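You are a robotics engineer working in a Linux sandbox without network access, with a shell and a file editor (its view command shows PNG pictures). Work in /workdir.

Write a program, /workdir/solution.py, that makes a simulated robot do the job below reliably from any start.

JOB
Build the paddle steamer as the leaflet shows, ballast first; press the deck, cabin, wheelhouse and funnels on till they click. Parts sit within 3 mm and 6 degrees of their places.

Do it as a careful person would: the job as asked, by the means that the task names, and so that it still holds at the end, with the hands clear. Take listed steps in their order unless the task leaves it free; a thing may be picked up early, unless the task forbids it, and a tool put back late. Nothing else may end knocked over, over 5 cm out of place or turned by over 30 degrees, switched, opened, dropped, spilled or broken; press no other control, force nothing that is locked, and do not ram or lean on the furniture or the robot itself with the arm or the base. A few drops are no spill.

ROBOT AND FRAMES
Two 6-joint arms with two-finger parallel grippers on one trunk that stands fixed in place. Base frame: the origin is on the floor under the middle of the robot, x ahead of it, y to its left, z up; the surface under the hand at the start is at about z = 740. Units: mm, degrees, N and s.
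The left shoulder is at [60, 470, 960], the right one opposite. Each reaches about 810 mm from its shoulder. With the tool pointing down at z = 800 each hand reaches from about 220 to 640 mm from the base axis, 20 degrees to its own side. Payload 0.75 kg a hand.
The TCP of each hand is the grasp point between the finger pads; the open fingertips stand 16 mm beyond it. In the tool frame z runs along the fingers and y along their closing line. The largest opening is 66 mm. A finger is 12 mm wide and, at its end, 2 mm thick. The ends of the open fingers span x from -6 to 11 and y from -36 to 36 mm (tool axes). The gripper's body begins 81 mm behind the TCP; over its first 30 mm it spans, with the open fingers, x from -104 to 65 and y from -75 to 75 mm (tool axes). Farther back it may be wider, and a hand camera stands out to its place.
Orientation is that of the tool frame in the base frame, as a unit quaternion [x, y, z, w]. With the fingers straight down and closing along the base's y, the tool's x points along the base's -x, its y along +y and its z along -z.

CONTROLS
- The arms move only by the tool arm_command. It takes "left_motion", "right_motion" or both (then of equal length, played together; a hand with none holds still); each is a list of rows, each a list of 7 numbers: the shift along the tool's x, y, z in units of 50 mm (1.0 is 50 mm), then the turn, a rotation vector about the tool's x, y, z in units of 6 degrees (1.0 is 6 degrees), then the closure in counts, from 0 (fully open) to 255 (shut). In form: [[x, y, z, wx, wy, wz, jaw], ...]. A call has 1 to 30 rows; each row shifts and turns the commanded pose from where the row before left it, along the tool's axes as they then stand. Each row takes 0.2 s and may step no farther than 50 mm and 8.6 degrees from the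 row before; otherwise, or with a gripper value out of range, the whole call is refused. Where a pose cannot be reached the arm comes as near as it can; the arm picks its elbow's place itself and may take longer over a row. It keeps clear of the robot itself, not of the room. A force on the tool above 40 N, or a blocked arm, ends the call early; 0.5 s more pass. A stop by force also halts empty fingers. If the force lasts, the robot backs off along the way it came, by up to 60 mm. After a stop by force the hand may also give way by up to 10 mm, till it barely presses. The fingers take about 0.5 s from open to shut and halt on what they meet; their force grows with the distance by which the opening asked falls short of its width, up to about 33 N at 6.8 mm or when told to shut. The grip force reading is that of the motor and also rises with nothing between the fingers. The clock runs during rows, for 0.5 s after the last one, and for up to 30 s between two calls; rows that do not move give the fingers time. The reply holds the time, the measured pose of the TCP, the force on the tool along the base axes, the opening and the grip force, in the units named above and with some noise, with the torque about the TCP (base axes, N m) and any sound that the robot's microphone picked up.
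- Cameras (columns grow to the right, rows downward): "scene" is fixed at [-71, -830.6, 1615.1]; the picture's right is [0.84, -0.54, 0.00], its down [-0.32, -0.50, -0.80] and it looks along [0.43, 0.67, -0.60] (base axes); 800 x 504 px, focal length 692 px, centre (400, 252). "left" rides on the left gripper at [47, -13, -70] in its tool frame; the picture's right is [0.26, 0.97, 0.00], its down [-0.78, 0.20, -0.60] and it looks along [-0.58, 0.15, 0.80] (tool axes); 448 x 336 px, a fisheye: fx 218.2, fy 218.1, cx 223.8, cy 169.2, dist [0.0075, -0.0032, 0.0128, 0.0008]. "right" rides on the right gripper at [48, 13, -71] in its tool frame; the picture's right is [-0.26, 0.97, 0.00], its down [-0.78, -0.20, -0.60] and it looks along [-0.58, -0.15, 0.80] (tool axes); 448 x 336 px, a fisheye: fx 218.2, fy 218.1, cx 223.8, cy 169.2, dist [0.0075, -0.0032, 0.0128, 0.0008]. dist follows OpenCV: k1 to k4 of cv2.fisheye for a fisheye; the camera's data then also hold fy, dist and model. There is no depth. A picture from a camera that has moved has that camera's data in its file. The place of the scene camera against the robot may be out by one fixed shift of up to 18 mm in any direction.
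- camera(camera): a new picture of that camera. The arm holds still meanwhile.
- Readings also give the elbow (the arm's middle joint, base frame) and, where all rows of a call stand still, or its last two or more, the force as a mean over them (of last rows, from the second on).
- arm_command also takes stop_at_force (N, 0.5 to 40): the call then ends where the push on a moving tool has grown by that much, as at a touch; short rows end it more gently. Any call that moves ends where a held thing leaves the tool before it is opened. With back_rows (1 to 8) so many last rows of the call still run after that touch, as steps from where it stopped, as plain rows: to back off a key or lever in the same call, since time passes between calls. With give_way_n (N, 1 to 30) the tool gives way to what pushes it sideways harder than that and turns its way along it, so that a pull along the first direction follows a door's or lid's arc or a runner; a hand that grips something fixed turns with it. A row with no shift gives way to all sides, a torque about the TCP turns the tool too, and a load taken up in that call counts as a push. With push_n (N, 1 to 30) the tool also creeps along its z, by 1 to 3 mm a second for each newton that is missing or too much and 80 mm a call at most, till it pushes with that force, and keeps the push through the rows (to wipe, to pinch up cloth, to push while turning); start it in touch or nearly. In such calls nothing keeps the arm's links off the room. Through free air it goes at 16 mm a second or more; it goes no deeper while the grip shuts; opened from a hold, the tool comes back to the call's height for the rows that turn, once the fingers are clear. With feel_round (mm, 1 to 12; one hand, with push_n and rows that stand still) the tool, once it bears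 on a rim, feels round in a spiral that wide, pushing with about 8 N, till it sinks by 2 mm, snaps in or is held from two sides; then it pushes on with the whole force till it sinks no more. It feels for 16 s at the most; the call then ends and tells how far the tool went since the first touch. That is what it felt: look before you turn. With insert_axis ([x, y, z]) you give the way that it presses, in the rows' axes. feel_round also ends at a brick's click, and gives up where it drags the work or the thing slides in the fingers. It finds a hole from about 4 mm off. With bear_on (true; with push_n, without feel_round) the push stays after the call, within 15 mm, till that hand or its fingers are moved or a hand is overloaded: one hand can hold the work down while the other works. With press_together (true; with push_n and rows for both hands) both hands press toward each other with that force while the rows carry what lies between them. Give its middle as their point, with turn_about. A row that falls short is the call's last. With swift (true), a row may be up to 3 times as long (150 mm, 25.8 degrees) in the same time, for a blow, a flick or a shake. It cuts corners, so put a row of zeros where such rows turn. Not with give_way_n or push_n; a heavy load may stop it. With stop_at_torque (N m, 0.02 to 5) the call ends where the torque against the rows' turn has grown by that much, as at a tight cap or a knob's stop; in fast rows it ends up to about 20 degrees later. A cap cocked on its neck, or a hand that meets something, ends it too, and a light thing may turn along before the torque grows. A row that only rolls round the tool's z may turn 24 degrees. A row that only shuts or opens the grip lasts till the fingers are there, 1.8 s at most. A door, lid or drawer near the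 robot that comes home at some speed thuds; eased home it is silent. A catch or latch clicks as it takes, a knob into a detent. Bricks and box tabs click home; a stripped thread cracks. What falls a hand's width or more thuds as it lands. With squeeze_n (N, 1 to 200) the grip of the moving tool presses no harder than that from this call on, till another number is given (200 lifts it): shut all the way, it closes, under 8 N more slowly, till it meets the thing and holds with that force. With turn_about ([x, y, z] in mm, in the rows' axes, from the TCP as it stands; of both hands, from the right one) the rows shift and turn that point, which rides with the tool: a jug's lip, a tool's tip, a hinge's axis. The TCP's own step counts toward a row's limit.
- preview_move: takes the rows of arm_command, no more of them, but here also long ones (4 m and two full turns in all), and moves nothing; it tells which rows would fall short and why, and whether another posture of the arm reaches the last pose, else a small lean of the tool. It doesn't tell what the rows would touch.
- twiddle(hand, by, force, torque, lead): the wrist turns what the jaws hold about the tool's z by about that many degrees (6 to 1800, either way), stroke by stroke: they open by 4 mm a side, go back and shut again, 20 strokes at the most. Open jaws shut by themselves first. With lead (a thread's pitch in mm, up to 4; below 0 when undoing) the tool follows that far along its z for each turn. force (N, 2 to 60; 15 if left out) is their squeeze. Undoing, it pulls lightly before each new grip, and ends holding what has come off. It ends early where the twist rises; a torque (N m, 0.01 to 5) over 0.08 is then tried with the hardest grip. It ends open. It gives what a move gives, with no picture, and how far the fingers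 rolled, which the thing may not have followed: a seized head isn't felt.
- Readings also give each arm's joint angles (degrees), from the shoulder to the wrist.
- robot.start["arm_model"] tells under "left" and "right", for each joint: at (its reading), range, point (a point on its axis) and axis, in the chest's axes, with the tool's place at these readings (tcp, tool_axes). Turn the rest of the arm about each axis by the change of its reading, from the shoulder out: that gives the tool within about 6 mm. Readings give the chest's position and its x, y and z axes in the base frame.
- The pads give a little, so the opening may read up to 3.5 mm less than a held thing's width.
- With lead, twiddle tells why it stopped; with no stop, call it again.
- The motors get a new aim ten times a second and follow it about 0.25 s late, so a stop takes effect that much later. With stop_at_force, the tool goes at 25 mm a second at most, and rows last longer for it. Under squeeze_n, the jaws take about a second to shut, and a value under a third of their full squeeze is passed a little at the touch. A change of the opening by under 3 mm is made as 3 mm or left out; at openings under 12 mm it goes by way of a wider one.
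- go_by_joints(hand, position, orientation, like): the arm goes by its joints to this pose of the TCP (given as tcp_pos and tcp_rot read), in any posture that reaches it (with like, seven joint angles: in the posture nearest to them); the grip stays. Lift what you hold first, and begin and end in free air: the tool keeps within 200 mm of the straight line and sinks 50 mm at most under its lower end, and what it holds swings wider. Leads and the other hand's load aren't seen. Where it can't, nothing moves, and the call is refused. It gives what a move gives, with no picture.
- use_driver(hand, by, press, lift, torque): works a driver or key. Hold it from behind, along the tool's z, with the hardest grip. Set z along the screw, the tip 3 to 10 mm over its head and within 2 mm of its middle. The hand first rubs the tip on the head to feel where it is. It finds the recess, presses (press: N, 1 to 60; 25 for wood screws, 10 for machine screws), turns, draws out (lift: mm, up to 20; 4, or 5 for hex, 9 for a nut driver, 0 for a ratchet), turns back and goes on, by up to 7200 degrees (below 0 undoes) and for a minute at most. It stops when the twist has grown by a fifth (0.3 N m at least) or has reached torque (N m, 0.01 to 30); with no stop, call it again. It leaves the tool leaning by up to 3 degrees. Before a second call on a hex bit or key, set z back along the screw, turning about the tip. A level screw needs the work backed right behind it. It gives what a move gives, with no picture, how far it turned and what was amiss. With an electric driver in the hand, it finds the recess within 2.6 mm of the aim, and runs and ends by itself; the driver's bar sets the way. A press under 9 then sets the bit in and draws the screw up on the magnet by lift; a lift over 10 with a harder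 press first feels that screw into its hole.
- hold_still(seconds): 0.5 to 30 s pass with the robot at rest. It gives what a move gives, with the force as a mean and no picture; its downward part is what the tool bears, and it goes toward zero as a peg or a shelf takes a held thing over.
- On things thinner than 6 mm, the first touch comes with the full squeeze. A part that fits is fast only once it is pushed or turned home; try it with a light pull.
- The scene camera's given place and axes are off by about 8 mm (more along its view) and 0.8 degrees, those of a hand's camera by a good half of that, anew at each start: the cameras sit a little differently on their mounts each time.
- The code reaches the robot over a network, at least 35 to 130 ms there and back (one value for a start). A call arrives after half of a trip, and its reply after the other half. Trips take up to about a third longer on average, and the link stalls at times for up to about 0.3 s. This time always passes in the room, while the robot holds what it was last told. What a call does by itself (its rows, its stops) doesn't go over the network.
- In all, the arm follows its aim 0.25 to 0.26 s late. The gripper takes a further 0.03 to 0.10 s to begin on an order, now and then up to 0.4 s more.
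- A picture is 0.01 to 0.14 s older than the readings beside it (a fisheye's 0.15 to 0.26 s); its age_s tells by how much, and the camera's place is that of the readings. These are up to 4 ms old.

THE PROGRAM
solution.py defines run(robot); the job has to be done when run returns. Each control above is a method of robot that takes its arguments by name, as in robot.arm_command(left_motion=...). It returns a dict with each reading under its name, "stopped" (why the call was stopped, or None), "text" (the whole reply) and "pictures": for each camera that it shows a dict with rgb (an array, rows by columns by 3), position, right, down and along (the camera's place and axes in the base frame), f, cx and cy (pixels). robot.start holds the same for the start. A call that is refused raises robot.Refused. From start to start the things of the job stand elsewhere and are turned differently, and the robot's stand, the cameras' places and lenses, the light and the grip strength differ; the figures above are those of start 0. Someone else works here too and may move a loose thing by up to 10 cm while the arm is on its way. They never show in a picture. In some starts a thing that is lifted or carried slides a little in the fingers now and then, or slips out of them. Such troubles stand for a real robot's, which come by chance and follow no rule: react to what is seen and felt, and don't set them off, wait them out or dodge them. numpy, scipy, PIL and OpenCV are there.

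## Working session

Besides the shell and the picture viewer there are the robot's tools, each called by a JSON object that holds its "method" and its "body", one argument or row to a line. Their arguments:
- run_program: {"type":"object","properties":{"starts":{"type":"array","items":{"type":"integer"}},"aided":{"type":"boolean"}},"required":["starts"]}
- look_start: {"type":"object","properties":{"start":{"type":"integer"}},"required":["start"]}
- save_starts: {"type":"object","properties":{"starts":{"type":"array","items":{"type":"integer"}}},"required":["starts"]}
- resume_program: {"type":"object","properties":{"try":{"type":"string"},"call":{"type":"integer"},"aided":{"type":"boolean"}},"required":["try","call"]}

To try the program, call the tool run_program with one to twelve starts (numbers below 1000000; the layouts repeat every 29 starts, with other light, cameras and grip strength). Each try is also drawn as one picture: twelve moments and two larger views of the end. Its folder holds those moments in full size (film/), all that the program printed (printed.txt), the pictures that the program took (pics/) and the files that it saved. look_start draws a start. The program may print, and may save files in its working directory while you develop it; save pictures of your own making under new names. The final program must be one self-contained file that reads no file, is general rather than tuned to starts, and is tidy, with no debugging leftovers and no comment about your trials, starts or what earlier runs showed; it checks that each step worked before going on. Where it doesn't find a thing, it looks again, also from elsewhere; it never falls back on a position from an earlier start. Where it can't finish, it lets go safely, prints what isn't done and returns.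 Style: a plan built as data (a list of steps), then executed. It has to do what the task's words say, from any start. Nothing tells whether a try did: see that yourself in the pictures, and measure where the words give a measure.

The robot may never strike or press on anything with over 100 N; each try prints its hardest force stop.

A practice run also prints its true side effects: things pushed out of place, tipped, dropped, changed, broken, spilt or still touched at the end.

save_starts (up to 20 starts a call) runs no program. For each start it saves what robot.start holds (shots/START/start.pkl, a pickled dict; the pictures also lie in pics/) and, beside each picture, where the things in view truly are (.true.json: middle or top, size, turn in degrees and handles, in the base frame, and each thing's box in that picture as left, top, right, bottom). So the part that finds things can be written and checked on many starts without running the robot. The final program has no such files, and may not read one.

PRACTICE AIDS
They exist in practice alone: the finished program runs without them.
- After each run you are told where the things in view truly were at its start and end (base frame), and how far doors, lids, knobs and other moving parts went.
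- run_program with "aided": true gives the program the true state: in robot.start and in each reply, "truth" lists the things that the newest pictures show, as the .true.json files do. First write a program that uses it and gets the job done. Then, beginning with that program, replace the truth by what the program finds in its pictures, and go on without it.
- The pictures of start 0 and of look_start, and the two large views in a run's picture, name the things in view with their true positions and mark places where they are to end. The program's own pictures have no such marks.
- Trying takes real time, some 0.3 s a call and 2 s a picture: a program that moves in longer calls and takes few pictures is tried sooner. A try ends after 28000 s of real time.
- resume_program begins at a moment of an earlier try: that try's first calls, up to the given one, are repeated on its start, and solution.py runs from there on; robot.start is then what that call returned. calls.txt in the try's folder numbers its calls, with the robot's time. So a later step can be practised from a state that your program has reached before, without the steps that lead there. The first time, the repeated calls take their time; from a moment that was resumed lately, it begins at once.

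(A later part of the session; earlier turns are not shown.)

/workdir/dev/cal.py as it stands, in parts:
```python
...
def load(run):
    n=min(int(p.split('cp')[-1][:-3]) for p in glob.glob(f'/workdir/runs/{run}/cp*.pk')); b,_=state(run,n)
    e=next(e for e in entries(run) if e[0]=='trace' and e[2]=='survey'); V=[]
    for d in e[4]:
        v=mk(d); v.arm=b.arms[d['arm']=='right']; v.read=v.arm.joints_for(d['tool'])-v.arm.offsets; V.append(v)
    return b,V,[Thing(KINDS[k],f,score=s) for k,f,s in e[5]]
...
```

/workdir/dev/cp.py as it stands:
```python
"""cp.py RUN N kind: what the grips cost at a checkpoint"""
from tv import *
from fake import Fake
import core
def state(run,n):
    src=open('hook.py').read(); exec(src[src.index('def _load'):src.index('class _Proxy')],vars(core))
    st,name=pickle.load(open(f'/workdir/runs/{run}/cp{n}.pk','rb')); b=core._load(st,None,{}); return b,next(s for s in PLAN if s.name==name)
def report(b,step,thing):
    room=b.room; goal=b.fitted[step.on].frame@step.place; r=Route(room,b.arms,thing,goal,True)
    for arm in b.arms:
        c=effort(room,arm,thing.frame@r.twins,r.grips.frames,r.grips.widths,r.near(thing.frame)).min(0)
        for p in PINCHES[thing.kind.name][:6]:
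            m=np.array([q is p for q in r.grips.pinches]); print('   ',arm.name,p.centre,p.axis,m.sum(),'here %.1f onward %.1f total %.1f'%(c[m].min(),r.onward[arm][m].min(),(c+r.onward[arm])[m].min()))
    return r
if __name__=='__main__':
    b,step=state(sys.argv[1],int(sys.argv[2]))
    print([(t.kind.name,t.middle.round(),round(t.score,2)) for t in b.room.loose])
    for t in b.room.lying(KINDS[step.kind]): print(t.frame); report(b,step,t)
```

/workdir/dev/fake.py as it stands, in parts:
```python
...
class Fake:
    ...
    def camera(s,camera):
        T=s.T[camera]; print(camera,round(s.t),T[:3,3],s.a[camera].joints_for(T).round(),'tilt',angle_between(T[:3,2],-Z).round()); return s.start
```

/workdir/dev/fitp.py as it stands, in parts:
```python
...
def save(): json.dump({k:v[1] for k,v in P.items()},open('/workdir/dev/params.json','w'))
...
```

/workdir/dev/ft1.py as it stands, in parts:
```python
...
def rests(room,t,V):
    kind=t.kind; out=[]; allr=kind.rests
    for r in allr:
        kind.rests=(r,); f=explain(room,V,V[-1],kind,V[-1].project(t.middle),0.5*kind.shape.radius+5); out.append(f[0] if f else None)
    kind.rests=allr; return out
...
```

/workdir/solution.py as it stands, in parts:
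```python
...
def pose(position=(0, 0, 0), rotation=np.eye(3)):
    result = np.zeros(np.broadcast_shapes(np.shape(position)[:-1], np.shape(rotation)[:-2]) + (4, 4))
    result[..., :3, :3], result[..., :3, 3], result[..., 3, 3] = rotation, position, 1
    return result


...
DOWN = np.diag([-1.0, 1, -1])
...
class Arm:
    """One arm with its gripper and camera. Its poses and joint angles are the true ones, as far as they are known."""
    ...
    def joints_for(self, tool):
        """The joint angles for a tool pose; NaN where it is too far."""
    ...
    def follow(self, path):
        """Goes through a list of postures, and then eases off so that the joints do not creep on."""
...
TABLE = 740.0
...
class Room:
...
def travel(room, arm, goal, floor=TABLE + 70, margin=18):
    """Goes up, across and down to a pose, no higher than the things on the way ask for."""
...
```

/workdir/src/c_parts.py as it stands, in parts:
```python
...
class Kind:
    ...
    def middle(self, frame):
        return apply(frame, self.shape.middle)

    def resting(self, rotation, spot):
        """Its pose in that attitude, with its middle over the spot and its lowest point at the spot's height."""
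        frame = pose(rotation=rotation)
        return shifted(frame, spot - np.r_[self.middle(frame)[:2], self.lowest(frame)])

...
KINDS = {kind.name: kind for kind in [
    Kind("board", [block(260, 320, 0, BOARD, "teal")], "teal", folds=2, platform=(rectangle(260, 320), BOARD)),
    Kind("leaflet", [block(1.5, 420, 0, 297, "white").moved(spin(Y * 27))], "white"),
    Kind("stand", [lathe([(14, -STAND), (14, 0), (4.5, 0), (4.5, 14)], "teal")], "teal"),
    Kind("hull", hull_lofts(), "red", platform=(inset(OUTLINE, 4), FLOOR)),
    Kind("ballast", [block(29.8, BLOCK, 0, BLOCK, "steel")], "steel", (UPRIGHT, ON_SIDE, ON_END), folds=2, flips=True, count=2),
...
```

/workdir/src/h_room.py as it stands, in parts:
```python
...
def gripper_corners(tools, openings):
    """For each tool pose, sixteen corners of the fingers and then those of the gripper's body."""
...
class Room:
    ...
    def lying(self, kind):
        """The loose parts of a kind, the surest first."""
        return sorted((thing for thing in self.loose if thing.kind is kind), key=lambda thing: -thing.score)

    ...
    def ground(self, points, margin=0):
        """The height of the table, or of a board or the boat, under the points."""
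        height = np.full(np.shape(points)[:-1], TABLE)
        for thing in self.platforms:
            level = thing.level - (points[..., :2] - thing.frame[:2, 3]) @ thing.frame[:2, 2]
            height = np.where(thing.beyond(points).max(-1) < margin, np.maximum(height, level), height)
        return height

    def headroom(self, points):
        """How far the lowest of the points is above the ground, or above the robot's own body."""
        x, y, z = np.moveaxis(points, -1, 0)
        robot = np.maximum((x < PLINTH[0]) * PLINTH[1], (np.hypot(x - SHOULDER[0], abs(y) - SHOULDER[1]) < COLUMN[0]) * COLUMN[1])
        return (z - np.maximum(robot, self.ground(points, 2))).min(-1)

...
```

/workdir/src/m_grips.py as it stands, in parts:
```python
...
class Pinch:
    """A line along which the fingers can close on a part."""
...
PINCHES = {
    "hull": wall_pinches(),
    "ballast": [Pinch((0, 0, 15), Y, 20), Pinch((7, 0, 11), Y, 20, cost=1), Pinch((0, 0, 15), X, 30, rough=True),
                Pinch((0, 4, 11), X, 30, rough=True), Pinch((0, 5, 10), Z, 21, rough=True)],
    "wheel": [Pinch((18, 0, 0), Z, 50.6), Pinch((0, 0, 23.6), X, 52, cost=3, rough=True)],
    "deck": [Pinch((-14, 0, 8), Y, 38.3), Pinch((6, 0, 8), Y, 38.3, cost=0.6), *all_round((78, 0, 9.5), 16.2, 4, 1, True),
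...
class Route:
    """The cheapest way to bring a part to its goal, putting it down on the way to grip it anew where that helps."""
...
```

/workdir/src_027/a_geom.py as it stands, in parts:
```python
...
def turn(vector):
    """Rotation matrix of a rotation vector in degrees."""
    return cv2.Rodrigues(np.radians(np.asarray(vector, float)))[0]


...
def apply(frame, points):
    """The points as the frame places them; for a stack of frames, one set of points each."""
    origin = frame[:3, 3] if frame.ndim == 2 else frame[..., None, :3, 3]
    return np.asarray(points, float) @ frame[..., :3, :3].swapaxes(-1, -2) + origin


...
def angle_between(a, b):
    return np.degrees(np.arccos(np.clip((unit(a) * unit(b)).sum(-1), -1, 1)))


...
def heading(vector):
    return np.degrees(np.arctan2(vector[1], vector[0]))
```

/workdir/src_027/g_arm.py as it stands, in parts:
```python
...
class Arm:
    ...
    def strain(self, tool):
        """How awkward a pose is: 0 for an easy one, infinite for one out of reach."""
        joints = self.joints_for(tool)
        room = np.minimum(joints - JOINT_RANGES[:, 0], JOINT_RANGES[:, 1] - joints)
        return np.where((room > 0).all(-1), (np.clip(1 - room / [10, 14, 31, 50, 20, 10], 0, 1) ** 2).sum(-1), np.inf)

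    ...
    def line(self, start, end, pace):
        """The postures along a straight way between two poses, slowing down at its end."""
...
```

```bash
cd /workdir && diff src_027/m_grips.py src/m_grips.py; grep -n -i pennant -A2 src_027/c_parts.py; grep -n -E "pennant" runs/027_start61/trace.txt | head -60
```

```text
6c6,8
< MAKESHIFTS = ((0, 0), (0, 2), (10, 0), (10, 2), (20, 0), (0, 4), (20, 3))     # how far a grip may be askew, and short
---
> # How far a grip may be askew and short, and by how much the fingers open wider than the part; the best ways first.
> MAKESHIFTS = ((0, 0, 10), (0, 1.5, 10), (0, 0, 5), (10, 0, 12), (0, 1.5, 5), (10, 2, 12), (20, 0, 15), (0, 4, 10), (20, 3, 15))
> SNUG = 3                            # the fingers narrow to this much over a part's width as they come down to the table
48,49c50,51
<     "pennant": [Pinch((0, 0, 13), Y, 12), Pinch((0, 0, 10.9), Z, 21.8, 3, 1, True),
<                 *(Pinch((0, 0, 14), turn(Z * yaw) @ X, 12, -1, 2, True) for yaw in (-34, 34))],
---
>     "pennant": [Pinch((0, 0, 13), Y, 12), Pinch((0, 0, 11), Z, 22, 3, 1, True),
>                 *(Pinch((0, 0, 13), turn(Z * yaw) @ X, 12, -1.55, 2, True) for yaw in (-30, 30))],
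63c65
<         free = clearance(np.array(frames), np.array([pinch.width + 3 for pinch in pinches]), kind.skin) > 0
---
>         free = clearance(np.array(frames), np.array([pinch.width + SNUG for pinch in pinches]), kind.skin) > 0
68c70
< def effort(room, arm, frames, grips, openings, points, fussy=1, rough=False):
---
> def effort(room, arm, frames, grips, widths, points, wider=10, fussy=1, rough=False):
82c84
<     corners = gripper_corners(tools, openings[column])
---
>     corners = gripper_corners(tools, widths[column] + SNUG)
90c92
<         spare = clearance(tools[possible], openings[column[possible]], points)
---
>         spare = clearance(tools[possible], widths[column[possible]] + wider, points)
130c132
<     thing, opening = arm.load, np.array([arm.pinch.width + 10])
---
>     thing, width = arm.load, np.array([arm.pinch.width])
132c134
<     costs = effort(room, arm, frames, present_grip(arm), opening, room.obstacles(thing))
---
>     costs = effort(room, arm, frames, present_grip(arm), width, room.obstacles(thing))
136c138
<     return shifted(frame, -Z * min(0, room.headroom(gripper_corners(frame @ present_grip(arm), opening))[0] - 2))
---
>     return shifted(frame, -Z * min(0, room.headroom(gripper_corners(frame @ present_grip(arm), width + 10))[0] - 2))
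159c161,162
<         points = self.room.obstacles(self.thing)
---
>         """Points on the things round a pose, and on the boards' edges."""
>         points = np.vstack([self.room.obstacles(self.thing), *(apply(board.frame, board.kind.shape.points) for board in self.room.boards)])
163c166
<         costs = effort(self.room, arm, self.goals, grips, widths + 7, self.near(self.goals[0]), 1 + 8 * self.fitting)
---
>         costs = effort(self.room, arm, self.goals, grips, widths, self.near(self.goals[0]), 7, 1 + 8 * self.fitting)
168c171
<         costs = effort(self.room, arm, frames, grips, widths + 10, self.room.obstacles(self.thing), rough=True)
---
>         costs = effort(self.room, arm, frames, grips, widths, self.room.obstacles(self.thing), rough=True)
177c180
<         for askew, short in MAKESHIFTS:
---
>         for askew, short, wider in MAKESHIFTS:
181,182c184
<                 openings = self.grips.widths[useful] * (1 + askew / 100) + 10
<                 costs = effort(self.room, arm, frames, grips, openings, points) + self.onward[arm][useful]
---
>                 costs = effort(self.room, arm, frames, grips, self.grips.widths[useful], points, wider) + self.onward[arm][useful]
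187c189
<                 self.cost = best[0] + 100 * (askew + short > 0)  # DEV
---
>                 self.cost = best[0] + 100 * MAKESHIFTS.index((askew, short, wider))  # DEV
188a191
>             frames = self.thing.frame @ self.thing.kind.twins(72)
68:def pennant_lofts():
69-    flag = np.array([(5.5, 3.3), (29.5, 12.6), (5.5, 20.2)])
70-    return [tube(6, 4.2, 0, 21.8, "flag"), stack([(flag, -1), (flag, 1)], "flag").moved(spin(Z * 180) @ spin(X * 90))]
--
145:    Kind("pennant", pennant_lofts(), "flag", (UPRIGHT, (82, -8.4, 8.4), (-82, -8.4, -8.4))),
146-]}
147-QUARTER_ROLL = pose(Z * BLOCK / 2) @ spin(X * 90) @ pose(-Z * BLOCK / 2)    # turns a ballast block on its side
321:725 1408s == pennant cpu[119.13]
322:730 1419s find pennant score[1.30]
323:733 1427s last pennant score[1.39] moved[-0.2 1.2 -1.0 -1.5 1.2 0.4] cost[13.74] tilt[7.83]
324:736 1432s touch pennant spare[0.74] rise[2.52] F[-2.5 -0.2 5.4]
325:738 1434s grip pennant gap[21.50] width[21.80] miss[-0.3 0.7 0.0 -0.2 0.1 0.0] shut[0.4 -0.2 -0.1 0.1 0.1 0.1]
326:741 1440s held pennant best[0] q[1.5 1.4 1.4 1.4 1.2 1.2] change[0.8 0.2 0.8 0.0 1.0 -0.8] grip[] plumb[0.1 -0.1 1.0]
327:741 1440s put pennant tilt[9.00] at[375.3 -355.4 746.0]
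329:747 1448s == pennant cpu[120.69]
330:752 1457s find pennant score[1.33]
331:755 1465s last pennant score[1.03] moved[-1.5 2.7 -1.2 0.2 -0.5 0.2] cost[8.55] tilt[46.66]
332:758 1470s touch pennant spare[2.17] rise[3.10] F[-8.1 0.4 14.1]
333:760 1473s grip pennant gap[0.00] width[12] miss[0.9 0.2 0.5 -0.1 0.2 0.1] shut[-0.2 -0.7 -0.0 0.2 -0.1 0.0]
334:762 1476s MISHAP the fingers missed the pennant 
335:762 1476s == pennant cpu[121.90]
336:768 1489s find pennant score[1.27]
337:772 1499s last pennant score[1.13] moved[-1.5 0.3 1.5 1.0 0.4 0.5] cost[9.83] tilt[42.49]
338:775 1503s grip pennant gap[21.80] width[12] miss[-0.1 0.1 -11.7 1.3 0.3 -0.3] shut[-0.0 -0.0 0.0 0.0 0.0 0.0]
339:777 1506s MISHAP the fingers missed the pennant 
340:777 1506s == pennant cpu[123.23]
341:782 1516s find pennant score[1.34]
342:786 1526s last pennant score[1.23] moved[0.1 -1.2 0.7 1.3 0.9 0.4] cost[11.49] tilt[43.32]
343:789 1530s touch pennant spare[2.30] rise[11.01] F[0.7 -3.4 18.3]
344:792 1534s grip pennant gap[0.00] width[12] miss[-3.2 -0.2 -0.5 -0.2 -0.0 -0.3] shut[2.2 0.4 0.0 -0.1 0.6 0.1]
345:794 1537s MISHAP the fingers missed the pennant 
346:794 1537s == pennant cpu[124.45]
347:799 1547s find pennant score[1.34]
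348:802 1554s last pennant score[1.27] moved[0.2 0.8 -1.4 0.6 1.8 -0.0] cost[13.45] tilt[9.17]
349:805 1559s touch pennant spare[2.24] rise[2.82] F[-4.9 -1.0 13.4]
350:807 1561s grip pennant gap[21.50] width[21.80] miss[0.3 0.5 0.9 -0.1 0.4 -0.2] shut[-0.3 -0.6 0.0 0.2 -0.1 -0.2]
351:810 1570s held pennant best[0] q[1.4 1.4 1.4 1.4 1.2 1.2] change[0.5 0.0 0.7 -0.0 -0.3 0.3] grip[] plumb[-0.1 0.1 1.0]
352:810 1570s put pennant tilt[8.88] at[420.5 -476.0 746.0]
354:816 1579s == pennant cpu[126.04]
355:821 1587s find pennant score[1.33]
356:825 1598s last pennant score[1.04] moved[2.3 1.7 -1.4 -0.2 -0.2 0.0] cost[8.18] tilt[45.28]
357:829 1603s grip pennant gap[0.00] width[12] miss[-0.7 -0.3 -2.1 -0.1 0.2 0.0] shut[-0.2 -0.1 -0.2 0.0 -0.0 -0.1]
358:831 1606s MISHAP the fingers missed the pennant 
359:831 1606s == pennant cpu[127.16]
360:836 1617s find pennant score[1.28]
361:839 1625s last pennant score[1.00] moved[0.6 1.0 0.5 0.6 0.2 0.0] cost[9.02] tilt[45.25]
362:842 1629s touch pennant spare[1.53] rise[4.02] F[-8.1 -2.4 14.3]
363:844 1632s grip pennant gap[0.00] width[12] miss[-0.5 0.1 0.6 0.1 0.2 -0.1] shut[-0.3 0.4 -0.1 -0.2 -0.1 -0.0]
364:846 1635s MISHAP the fingers missed the pennant 
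365:846 1635s == pennant cpu[128.31]
366:851 1646s find pennant score[1.28]
367:854 1653s last pennant score[1.08] moved[-1.6 -0.5 0.6 -0.2 0.5 -0.1] cost[10.61] tilt[42.38]
368:857 1657s touch pennant spare[1.80] rise[4.13] F[-2.4 1.8 8.3]
369:859 1660s grip pennant gap[0.00] width[12] miss[-0.5 -0.0 -0.6 -0.0 0.1 -0.0] shut[0.2 0.2 -0.2 -0.1 0.1 -0.0]
370:861 1663s MISHAP the fingers missed the pennant 
371:861 1663s == pennant cpu[129.45]
372:866 1673s find pennant score[1.29]
373:870 1686s last pennant score[1.18] moved[-1.9 1.9 0.5 0.2 -0.2 0.5] cost[9.26] tilt[36.49]
374:874 1691s grip pennant gap[11.80] width[12] miss[0.6 0.3 -2.3 -0.2 0.1 0.1] shut[0.2 -0.2 -0.0 0.1 0.0 -0.0]
375:878 1703s held pennant best[1] q[1.1 1.4 1.4 1.4 1.2 1.2] change[0.8 -0.1 -0.6 1.4 6.9 1.1] grip[] plumb[-0.5 0.4 0.8]
376:878 1703s put pennant tilt[59.21] at[417.0 -471.3 740.0]
378:884 1712s == pennant cpu[131.23]
379:889 1723s find pennant score[1.31]
380:892 1729s last pennant score[1.45] moved[-0.1 -0.5 0.3 -0.4 0.2 0.2] cost[0.45] tilt[0.44]
381:896 1735s grip pennant gap[11.50] width[12] miss[0.4 1.1 -1.1 0.2 0.2 -0.0] shut[-0.3 -0.8 -0.0 0.2 -0.1 0.0]
382:899 1742s held pennant best[0] q[1.3 1.3 1.3 1.3 1.1 1.1] change[0.1 0.1 0.1 0.3 0.6 0.0] grip[] plumb[-0.0 0.0 1.0]
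385:899 1742s aim pennant off[-2.5 -3.1 46.2 -1.3 0.6 0.5]
```

```bash
cd /workdir/dev && export OMP_NUM_THREADS=1 OPENBLAS_NUM_THREADS=1 && cat > q16.py <<'E'
from cp import *
import core
for yaw,depth in ((28,-1.5),):
  core.PINCHES['pennant'][2:]=[Pinch((0,0,13),turn(Z*y)@X,12,depth,2,True) for y in (yaw,-yaw)]
  for run,n in (('027_start61',747),):
    b,step=state(run,n); room=b.room; thing=room.lying(KINDS[step.kind])[0]
    thing.frame=thing.kind.resting(turn(Z*heading(thing.frame[:3,0]))@turn(thing.kind.rests[1]),np.r_[thing.middle[:2],room.ground(thing.middle)])
    r=Route(room,b.arms,thing,b.fitted[step.on].frame@step.place,True)
    arm=b.arms[1]; G=r.grips
    for k,tw in enumerate(r.twins):
        tools=thing.frame@tw@G.frames
        tilt=angle_between(tools[:,:3,2],-Z); slope=abs(angle_between(tools[:,:3,1],-Z)-90); up=angle_between(G.frames[:,:3,2],-Z)
        c=gripper_corners(tools,G.widths+3); tips=room.headroom(c[:,:16]); body=room.headroom(c[:,16:])
        for i in np.flatnonzero((tilt<58)&(slope<36)&(G.widths<13)):
            print(k,G.pinches[i].axis.round(2),'tilt %.0f slope %.0f up %.0f tips %.1f body %.1f strain %.1f onward %.1f'%(tilt[i],slope[i],up[i],tips[i],body[i],arm.strain(tools[i]),r.onward[arm][i]))
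E
python q16.py
```

```text
0 [ 0.88 -0.47  0.  ] tilt 55 slope 18 up 142 tips 0.2 body -12.3 strain 0.0 onward 5.7
0 [ 0.88 -0.47  0.  ] tilt 48 slope 18 up 135 tips 0.7 body 0.7 strain 0.0 onward inf
0 [ 0.88 -0.47  0.  ] tilt 41 slope 18 up 127 tips 1.3 body 13.6 strain 0.0 onward inf
0 [ 0.88 -0.47  0.  ] tilt 35 slope 18 up 120 tips 2.0 body 26.2 strain 0.0 onward inf
0 [ 0.88 -0.47  0.  ] tilt 29 slope 18 up 112 tips 2.6 body 38.2 strain 0.0 onward inf
0 [ 0.88 -0.47  0.  ] tilt 24 slope 18 up 105 tips 3.2 body 49.4 strain 0.0 onward inf
0 [ 0.88 -0.47  0.  ] tilt 20 slope 18 up 97 tips 3.9 body 59.7 strain 0.0 onward inf
0 [ 0.88 -0.47  0.  ] tilt 51 slope 18 up 138 tips 0.5 body -5.4 strain 0.0 onward 6.1
0 [ 0.88 -0.47  0.  ] tilt 45 slope 18 up 131 tips 1.0 body 6.8 strain 0.0 onward inf
0 [ 0.88 -0.47  0.  ] tilt 18 slope 18 up 90 tips 4.5 body 67.7 strain 0.0 onward inf
0 [ 0.88 -0.47  0.  ] tilt 20 slope 18 up 83 tips 3.9 body 53.6 strain 0.0 onward inf
0 [ 0.88 -0.47  0.  ] tilt 24 slope 18 up 75 tips 3.3 body 38.1 strain 0.0 onward inf
0 [ 0.88 -0.47  0.  ] tilt 29 slope 18 up 68 tips 2.6 body 21.6 strain 0.0 onward inf
0 [ 0.88 -0.47  0.  ] tilt 35 slope 18 up 60 tips 2.0 body 4.2 strain 0.0 onward inf
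0 [ 0.88 -0.47  0.  ] tilt 41 slope 18 up 53 tips 1.4 body -13.6 strain 0.0 onward 6.9
0 [ 0.88 -0.47  0.  ] tilt 48 slope 18 up 45 tips -0.3 body -31.7 strain 0.0 onward 5.9
0 [ 0.88 -0.47  0.  ] tilt 55 slope 18 up 38 tips -4.1 body -49.7 strain 0.0 onward 5.5
0 [ 0.88 -0.47  0.  ] tilt 45 slope 18 up 49 tips 1.1 body -23.3 strain 0.0 onward 6.2
0 [ 0.88 -0.47  0.  ] tilt 51 slope 18 up 42 tips -2.0 body -40.1 strain 0.0 onward 5.7
0 [ 0.88 -0.47  0.  ] tilt 55 slope 18 up 38 tips -0.4 body -20.4 strain 0.0 onward 5.6
0 [ 0.88 -0.47  0.  ] tilt 48 slope 18 up 45 tips 0.7 body -7.4 strain 0.0 onward 6.6
0 [ 0.88 -0.47  0.  ] tilt 41 slope 18 up 53 tips 1.3 body 5.5 strain 0.0 onward inf
0 [ 0.88 -0.47  0.  ] tilt 35 slope 18 up 60 tips 1.9 body 18.1 strain 0.0 onward inf
0 [ 0.88 -0.47  0.  ] tilt 29 slope 18 up 68 tips 2.6 body 30.1 strain 0.0 onward inf
0 [ 0.88 -0.47  0.  ] tilt 24 slope 18 up 75 tips 3.2 body 41.3 strain 0.0 onward inf
0 [ 0.88 -0.47  0.  ] tilt 20 slope 18 up 83 tips 3.9 body 51.6 strain 0.0 onward inf
0 [ 0.88 -0.47  0.  ] tilt 51 slope 18 up 42 tips 0.5 body -13.4 strain 0.0 onward 5.9
0 [ 0.88 -0.47  0.  ] tilt 45 slope 18 up 49 tips 1.0 body -1.3 strain 0.0 onward inf
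0 [ 0.88 -0.47  0.  ] tilt 18 slope 18 up 90 tips 4.5 body 60.7 strain 0.0 onward inf
0 [ 0.88 -0.47  0.  ] tilt 20 slope 18 up 97 tips 3.9 body 61.7 strain 0.0 onward inf
0 [ 0.88 -0.47  0.  ] tilt 24 slope 18 up 105 tips 3.3 body 46.2 strain 0.0 onward inf
0 [ 0.88 -0.47  0.  ] tilt 29 slope 18 up 112 tips 2.6 body 29.7 strain 0.0 onward inf
0 [ 0.88 -0.47  0.  ] tilt 35 slope 18 up 120 tips 2.0 body 12.3 strain 0.0 onward inf
0 [ 0.88 -0.47  0.  ] tilt 41 slope 18 up 127 tips 1.4 body -5.6 strain 0.0 onward inf
0 [ 0.88 -0.47  0.  ] tilt 48 slope 18 up 135 tips 0.8 body -52.8 strain 0.0 onward 6.0
0 [ 0.88 -0.47  0.  ] tilt 55 slope 18 up 142 tips 0.3 body -75.4 strain 0.0 onward 5.6
0 [ 0.88 -0.47  0.  ] tilt 45 slope 18 up 131 tips 1.1 body -15.2 strain 0.0 onward 6.5
0 [ 0.88 -0.47  0.  ] tilt 51 slope 18 up 138 tips 0.6 body -63.3 strain 0.0 onward 5.8
1 [0.88 0.47 0.  ] tilt 55 slope 18 up 38 tips 0.2 body -12.3 strain 0.0 onward 5.6
1 [0.88 0.47 0.  ] tilt 48 slope 18 up 45 tips 0.7 body 0.7 strain 0.0 onward 6.6
1 [0.88 0.47 0.  ] tilt 41 slope 18 up 53 tips 1.3 body 13.6 strain 0.0 onward inf
1 [0.88 0.47 0.  ] tilt 35 slope 18 up 60 tips 2.0 body 26.2 strain 0.0 onward inf
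1 [0.88 0.47 0.  ] tilt 29 slope 18 up 68 tips 2.6 body 38.2 strain 0.0 onward inf
1 [0.88 0.47 0.  ] tilt 24 slope 18 up 75 tips 3.2 body 49.4 strain 0.0 onward inf
1 [0.88 0.47 0.  ] tilt 20 slope 18 up 83 tips 3.9 body 59.7 strain 0.0 onward inf
1 [0.88 0.47 0.  ] tilt 51 slope 18 up 42 tips 0.5 body -5.4 strain 0.0 onward 5.9
1 [0.88 0.47 0.  ] tilt 45 slope 18 up 49 tips 1.0 body 6.8 strain 0.0 onward inf
1 [0.88 0.47 0.  ] tilt 18 slope 18 up 90 tips 4.5 body 67.7 strain 0.0 onward inf
1 [0.88 0.47 0.  ] tilt 20 slope 18 up 97 tips 3.9 body 53.6 strain 0.0 onward inf
1 [0.88 0.47 0.  ] tilt 24 slope 18 up 105 tips 3.3 body 38.1 strain 0.0 onward inf
1 [0.88 0.47 0.  ] tilt 29 slope 18 up 112 tips 2.6 body 21.6 strain 0.0 onward inf
1 [0.88 0.47 0.  ] tilt 35 slope 18 up 120 tips 2.0 body 4.2 strain 0.0 onward inf
1 [0.88 0.47 0.  ] tilt 41 slope 18 up 127 tips 1.4 body -13.6 strain 0.0 onward inf
1 [0.88 0.47 0.  ] tilt 48 slope 18 up 135 tips -0.3 body -31.7 strain 0.0 onward 6.0
1 [0.88 0.47 0.  ] tilt 55 slope 18 up 142 tips -4.1 body -49.7 strain 0.0 onward 5.6
1 [0.88 0.47 0.  ] tilt 45 slope 18 up 131 tips 1.1 body -23.3 strain 0.0 onward 6.5
1 [0.88 0.47 0.  ] tilt 51 slope 18 up 138 tips -2.0 body -40.1 strain 0.0 onward 5.8
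1 [0.88 0.47 0.  ] tilt 55 slope 18 up 142 tips -0.4 body -20.4 strain 0.0 onward 5.7
1 [0.88 0.47 0.  ] tilt 48 slope 18 up 135 tips 0.7 body -7.4 strain 0.0 onward inf
1 [0.88 0.47 0.  ] tilt 41 slope 18 up 127 tips 1.3 body 5.5 strain 0.0 onward inf
1 [0.88 0.47 0.  ] tilt 35 slope 18 up 120 tips 2.0 body 18.1 strain 0.0 onward inf
1 [0.88 0.47 0.  ] tilt 29 slope 18 up 112 tips 2.6 body 30.1 strain 0.0 onward inf
1 [0.88 0.47 0.  ] tilt 24 slope 18 up 105 tips 3.2 body 41.3 strain 0.0 onward inf
1 [0.88 0.47 0.  ] tilt 20 slope 18 up 97 tips 3.9 body 51.6 strain 0.0 onward inf
1 [0.88 0.47 0.  ] tilt 51 slope 18 up 138 tips 0.5 body -13.4 strain 0.0 onward 6.1
1 [0.88 0.47 0.  ] tilt 45 slope 18 up 131 tips 1.0 body -1.3 strain 0.0 onward inf
1 [0.88 0.47 0.  ] tilt 18 slope 18 up 90 tips 4.5 body 60.7 strain 0.0 onward inf
1 [0.88 0.47 0.  ] tilt 20 slope 18 up 83 tips 3.9 body 61.7 strain 0.0 onward inf
1 [0.88 0.47 0.  ] tilt 24 slope 18 up 75 tips 3.3 body 46.2 strain 0.0 onward inf
1 [0.88 0.47 0.  ] tilt 29 slope 18 up 68 tips 2.6 body 29.7 strain 0.0 onward inf
1 [0.88 0.47 0.  ] tilt 35 slope 18 up 60 tips 2.0 body 12.3 strain 0.0 onward inf
1 [0.88 0.47 0.  ] tilt 41 slope 18 up 53 tips 1.4 body -5.6 strain 0.0 onward 6.9
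1 [0.88 0.47 0.  ] tilt 48 slope 18 up 45 tips 0.8 body -52.8 strain 0.0 onward 5.9
1 [0.88 0.47 0.  ] tilt 55 slope 18 up 38 tips 0.3 body -75.4 strain 0.0 onward 5.5
1 [0.88 0.47 0.  ] tilt 45 slope 18 up 49 tips 1.1 body -42.4 strain 0.0 onward 6.2
1 [0.88 0.47 0.  ] tilt 51 slope 18 up 42 tips 0.6 body -63.3 strain 0.0 onward 5.7
```

```bash
cd /workdir; ls runs | tail -30; ls runs/027_start61 | head -30; ls runs/027_start61/film; python - <<'E'
from PIL import Image
im=Image.open('/workdir/start0/pics/000_scene.png'); print(im.size)
E
```

```text
024_start33
024_start34
024_start36
024_start37
024_start38
024_start40
024_start42
025_start33
026_start43
026_start45
026_start46
026_start47
026_start49
026_start50
026_start51
026_start53
026_start55
026_start65
027_start58
027_start59
027_start60
027_start61
027_start62
027_start63
027_start64
027_start66
027_start67
027_start68
027_start70
027_start77
calls.txt
cp119.pk
cp124.pk
cp140.pk
cp149.pk
cp171.pk
cp192.pk
cp221.pk
cp255.pk
cp280.pk
cp304.pk
cp345.pk
cp369.pk
cp394.pk
cp422.pk
cp450.pk
cp473.pk
cp506.pk
cp531.pk
cp553.pk
cp578.pk
cp606.pk
cp643.pk
cp673.pk
cp700.pk
cp725.pk
cp747.pk
cp762.pk
cp777.pk
cp794.pk
00_0s.png
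01_54s.png
02_90s.png
03_172s.png
04_283s.png
05_400s.png
06_618s.png
07_810s.png
08_1003s.png
09_1243s.png
10_1457s.png
11_1783s.png
(800, 504)
```

View /workdir/start0/pics/000_scene.png

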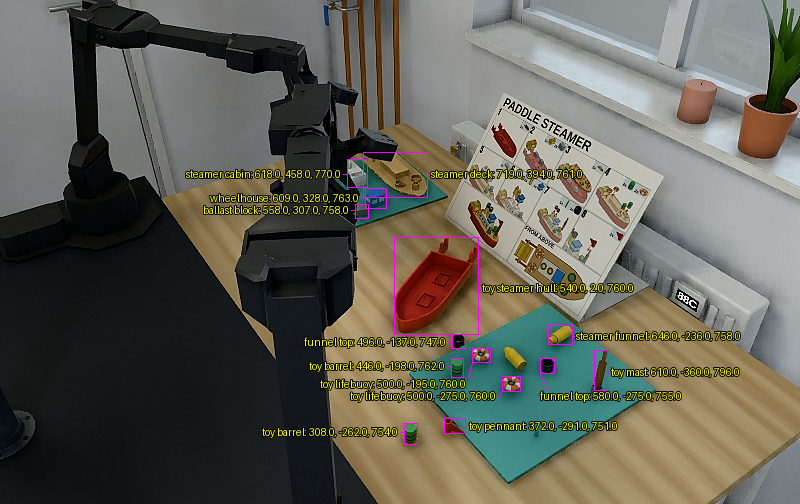

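```bash
cd /workdir && python - <<'E'
from PIL import Image
import glob
fs=sorted(glob.glob('runs/027_start61/film/*.png'))
im=Image.open(fs[0]); print(im.size)
W,H=im.size
sel=[fs[i] for i in (4,6,9,10)]
M=Image.new('RGB',(W*2,H*2))
for i,f in enumerate(sel): M.paste(Image.open(f),((i%2)*W,(i//2)*H))
M.save('v/m.png')
E
```

```text
(640, 400)
```

View /workdir/v/m.png

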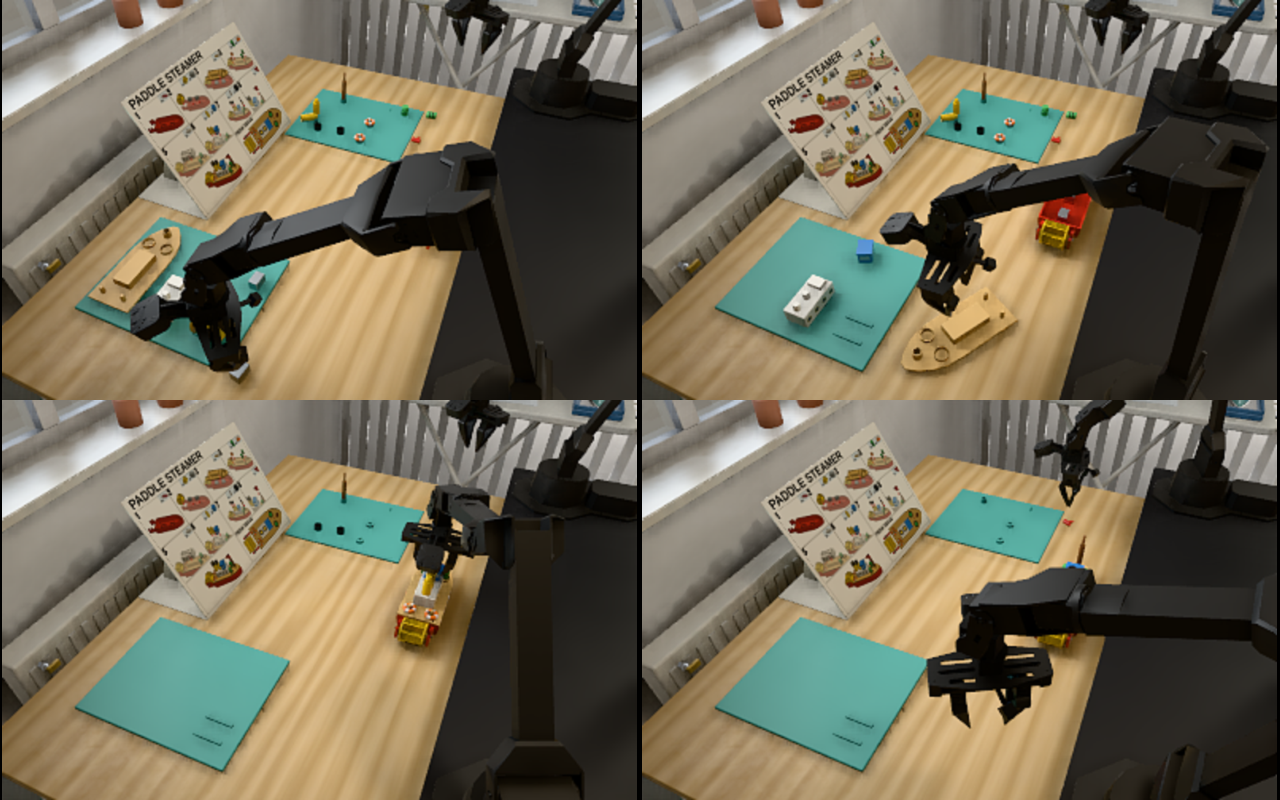

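```bash
cd /workdir && cat build.py && cat > dev/body.py <<'E'
def run(robot):
    import pickle
    room, L, R = Room(), Arm(robot, "left"), Arm(robot, "right")
    travel(room, R, pose([200, -700, TABLE + 210], turn(Z * -60) @ DOWN))
    out = []
    base = turn(Z * -45) @ DOWN
    for pitch, roll in ((0, 0), (0, 45), (0, 90), (0, -45), (0, -90), (-60, 0), (-60, 90), (-60, -90)):
        tool = pose([400, 60, 930], base @ turn(Y * -pitch) @ turn(Z * roll))
        if not np.isfinite(L.strain(tool)):
            tool = pose([400, 60, 930], base @ turn(Y * pitch) @ turn(Z * roll))
        if not np.isfinite(L.strain(tool)):
            print("skip", pitch, roll); continue
        L.follow(list(np.linspace(L.joints, L.joints_for(tool), 20)))
        robot.hold_still(seconds=0.5)
        out.append((L.tool, robot.camera(camera="scene")["pictures"]["scene"]))
    pickle.dump(out, open("body.pk", "wb"))
E
python build.py body && tail -25 solution.py | head -8; mv resume.txt resume_old.txt
```

```text
import glob,sys
src='\n\n'.join(open(f).read().strip('\n')+'\n' for f in sorted(glob.glob('/workdir/src/[a-z]_*.py')))
if not sys.argv[1:]: src=''.join(l for l in src.splitlines(True) if not l.rstrip().endswith('# DEV'))
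for extra in sys.argv[1:]: src+='\n\n'+open(f'/workdir/dev/{extra}.py').read()
compile(src,'solution.py','exec')
open('/workdir/solution.py','w').write(src)
            if len(builder.fitted) == len(PLAN):
                break
    except (Impasse, Mishap) as reason:
        print(f"Stopping: {reason}.")
    builder.withdraw()
    undone = [step.name for step in PLAN if step.name not in builder.fitted]
    print("Not done: " + ", ".join(undone) if undone else "The paddle steamer is built.")
```

{"method": "run_program", "body": {
  "starts": [0],
  "aided": true
}}

```text
start 0: the program ran to its end; ended at 42 s after 19 calls; force stops 0; side effects: none; picture: runs/028_start0/film.png
truly, at the start (base frame, mm): toy steamer hull middle [540.0, 2.0, 760.0], turned -152.0 degrees; ballast block middle [508.0, 385.0, 758.0], turned -94.0 degrees; ballast block middle [558.0, 307.0, 758.0], turned -20.0 degrees; paddle wheel middle [519.0, 481.0, 774.0], turned -94.0 degrees; funnel top middle [496.0, -137.0, 747.0], turned -128.0 degrees; toy lifebuoy middle [500.0, -195.0, 760.0], turned -90.0 degrees; toy barrel middle [308.0, -262.0, 754.0], turned 124.0 degrees; funnel top middle [580.0, -275.0, 755.0], turned -90.0 degrees; toy lifebuoy middle [500.0, -275.0, 760.0], turned -90.0 degrees; toy barrel middle [446.0, -198.0, 762.0], turned -27.0 degrees; toy mast middle [610.0, -360.0, 796.0], turned -90.0 degrees; toy pennant middle [372.0, -291.0, 751.0], turned 117.0 degrees; steamer deck middle [719.0, 394.0, 761.0], turned -94.0 degrees; steamer cabin middle [618.0, 458.0, 770.0], turned -94.0 degrees; wheelhouse middle [609.0, 328.0, 763.0], turned -94.0 degrees; steamer funnel middle [646.0, -236.0, 758.0], turned -175.0 degrees
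truly, at the end (base frame, mm): toy steamer hull middle [540.0, 2.0, 760.0], turned -152.0 degrees; ballast block middle [558.0, 307.0, 758.0], turned -20.0 degrees; paddle wheel middle [519.0, 481.0, 774.0], turned -94.0 degrees; funnel top middle [496.0, -137.0, 747.0], turned -128.0 degrees; toy lifebuoy middle [500.0, -195.0, 760.0], turned -90.0 degrees; toy barrel middle [308.0, -262.0, 754.0], turned 124.0 degrees; funnel top middle [580.0, -275.0, 755.0], turned -90.0 degrees; toy lifebuoy middle [500.0, -275.0, 760.0], turned -90.0 degrees; toy barrel middle [446.0, -198.0, 762.0], turned -27.0 degrees; toy mast middle [610.0, -360.0, 796.0], turned -90.0 degrees; toy pennant middle [372.0, -291.0, 751.0], turned 117.0 degrees; steamer deck middle [719.0, 394.0, 761.0], turned -94.0 degrees; steamer cabin middle [618.0, 458.0, 770.0], turned -94.0 degrees; wheelhouse middle [609.0, 328.0, 763.0], turned -94.0 degrees; steamer funnel middle [646.0, -236.0, 758.0], turned -175.0 degrees; steamer funnel middle [544.0, -231.0, 758.0], turned 87.0 degrees
skip -60 0
skip -60 90
skip -60 -90
```

```bash
cd /workdir/dev && export OMP_NUM_THREADS=1 && cat > q17.py <<'E'
from tv import *
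import cv2
D=pickle.load(open('/workdir/runs/028_start0/body.pk','rb'))
ims=[]
for tool,p in D:
    P=np.array(p['position']); A=np.array([p['right'],p['down'],p['along']])
    def pr(q):
        c=(apply(tool,np.array(q,float))-P)@A.T; return c[:,:2]/c[:,2:]*p['f']+[p['cx'],p['cy']]
    c=pr([[0,0,-90]])[0].astype(int); h=70; z=3.6
    im=cv2.resize(np.clip((p['rgb'][c[1]-h:c[1]+h,c[0]-h:c[0]+h]/255.)**0.55*255,0,255).astype(np.uint8),None,fx=z,fy=z,interpolation=cv2.INTER_CUBIC)
    for box,col in (([[-42,42],[-75,75],[-111,-81]],(255,0,0)),([[-104,65],[-35,35],[-140,-81]],(0,120,255))):
        C=np.array(list(itertools.product(*box))); q=(pr(C)-(c-h)+.5)*z
        for i in range(8):
            for j in range(i):
                if (C[i]!=C[j]).sum()==1: cv2.line(im,tuple(q[i].astype(int)),tuple(q[j].astype(int)),col,1,cv2.LINE_AA)
    ims.append(im)
ims.append(ims[0]*0)
cv2.imwrite('/workdir/v/m.png',np.vstack([np.hstack(ims[:3]),np.hstack(ims[3:6])])[...,::-1])
E
python q17.py
```

```text
(no output)
```

View /workdir/v/m.png

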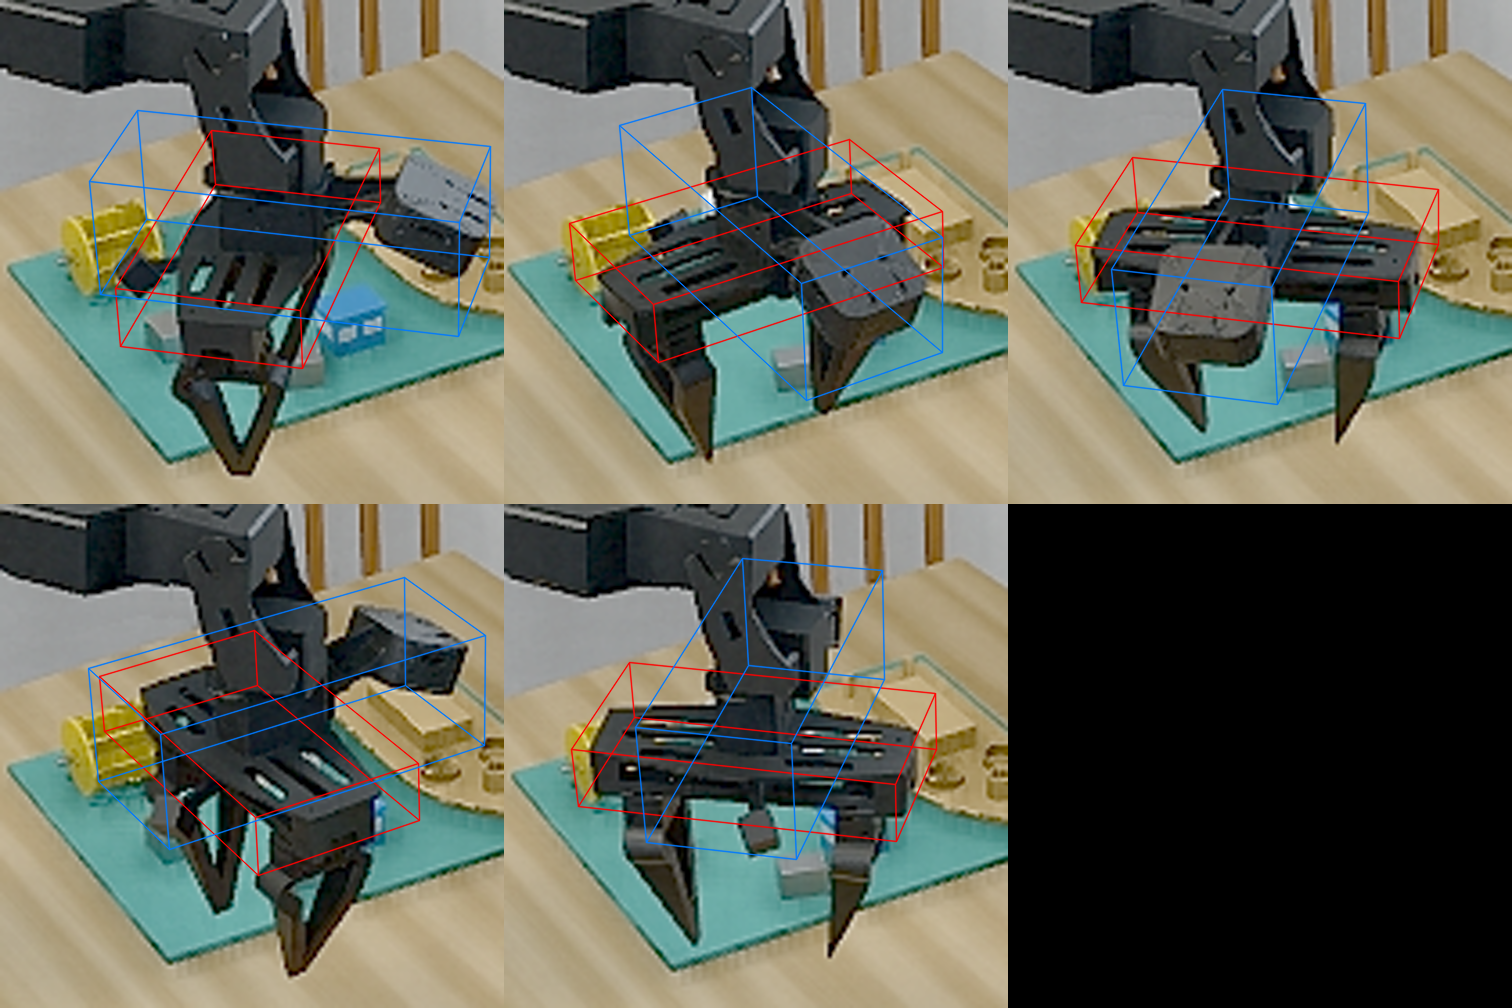

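```bash
cd /workdir/dev && export OMP_NUM_THREADS=1 && python - <<'E'
from tv import *
from fake import Fake
import glob
M=[]
for f in sorted(glob.glob('/workdir/shots/*/start.pkl')):
    s=pickle.load(open(f,'rb'))
    class R: start=s
    M.append([Arm(R,n).mount[:3,3] for n in ('left','right')])
M=np.array(M); print(M.min(0),M.max(0))
E
sed -i 's/for box,col in .*/for box,col in (([[-34,34],[-76,76],[-111,-81]],(255,0,0)),([[-106,66],[-27,27],[-140,-92]],(0,120,255)),([[30,68],[-28,28],[-92,-62]],(0,255,0))):/' q17.py && python q17.py
```

```text
[[ 46.17 -13.5  -72.13]
 [ 47.64  12.07 -72.26]] [[ 49.37 -11.72 -69.63]
 [ 48.95  13.53 -71.27]]
```

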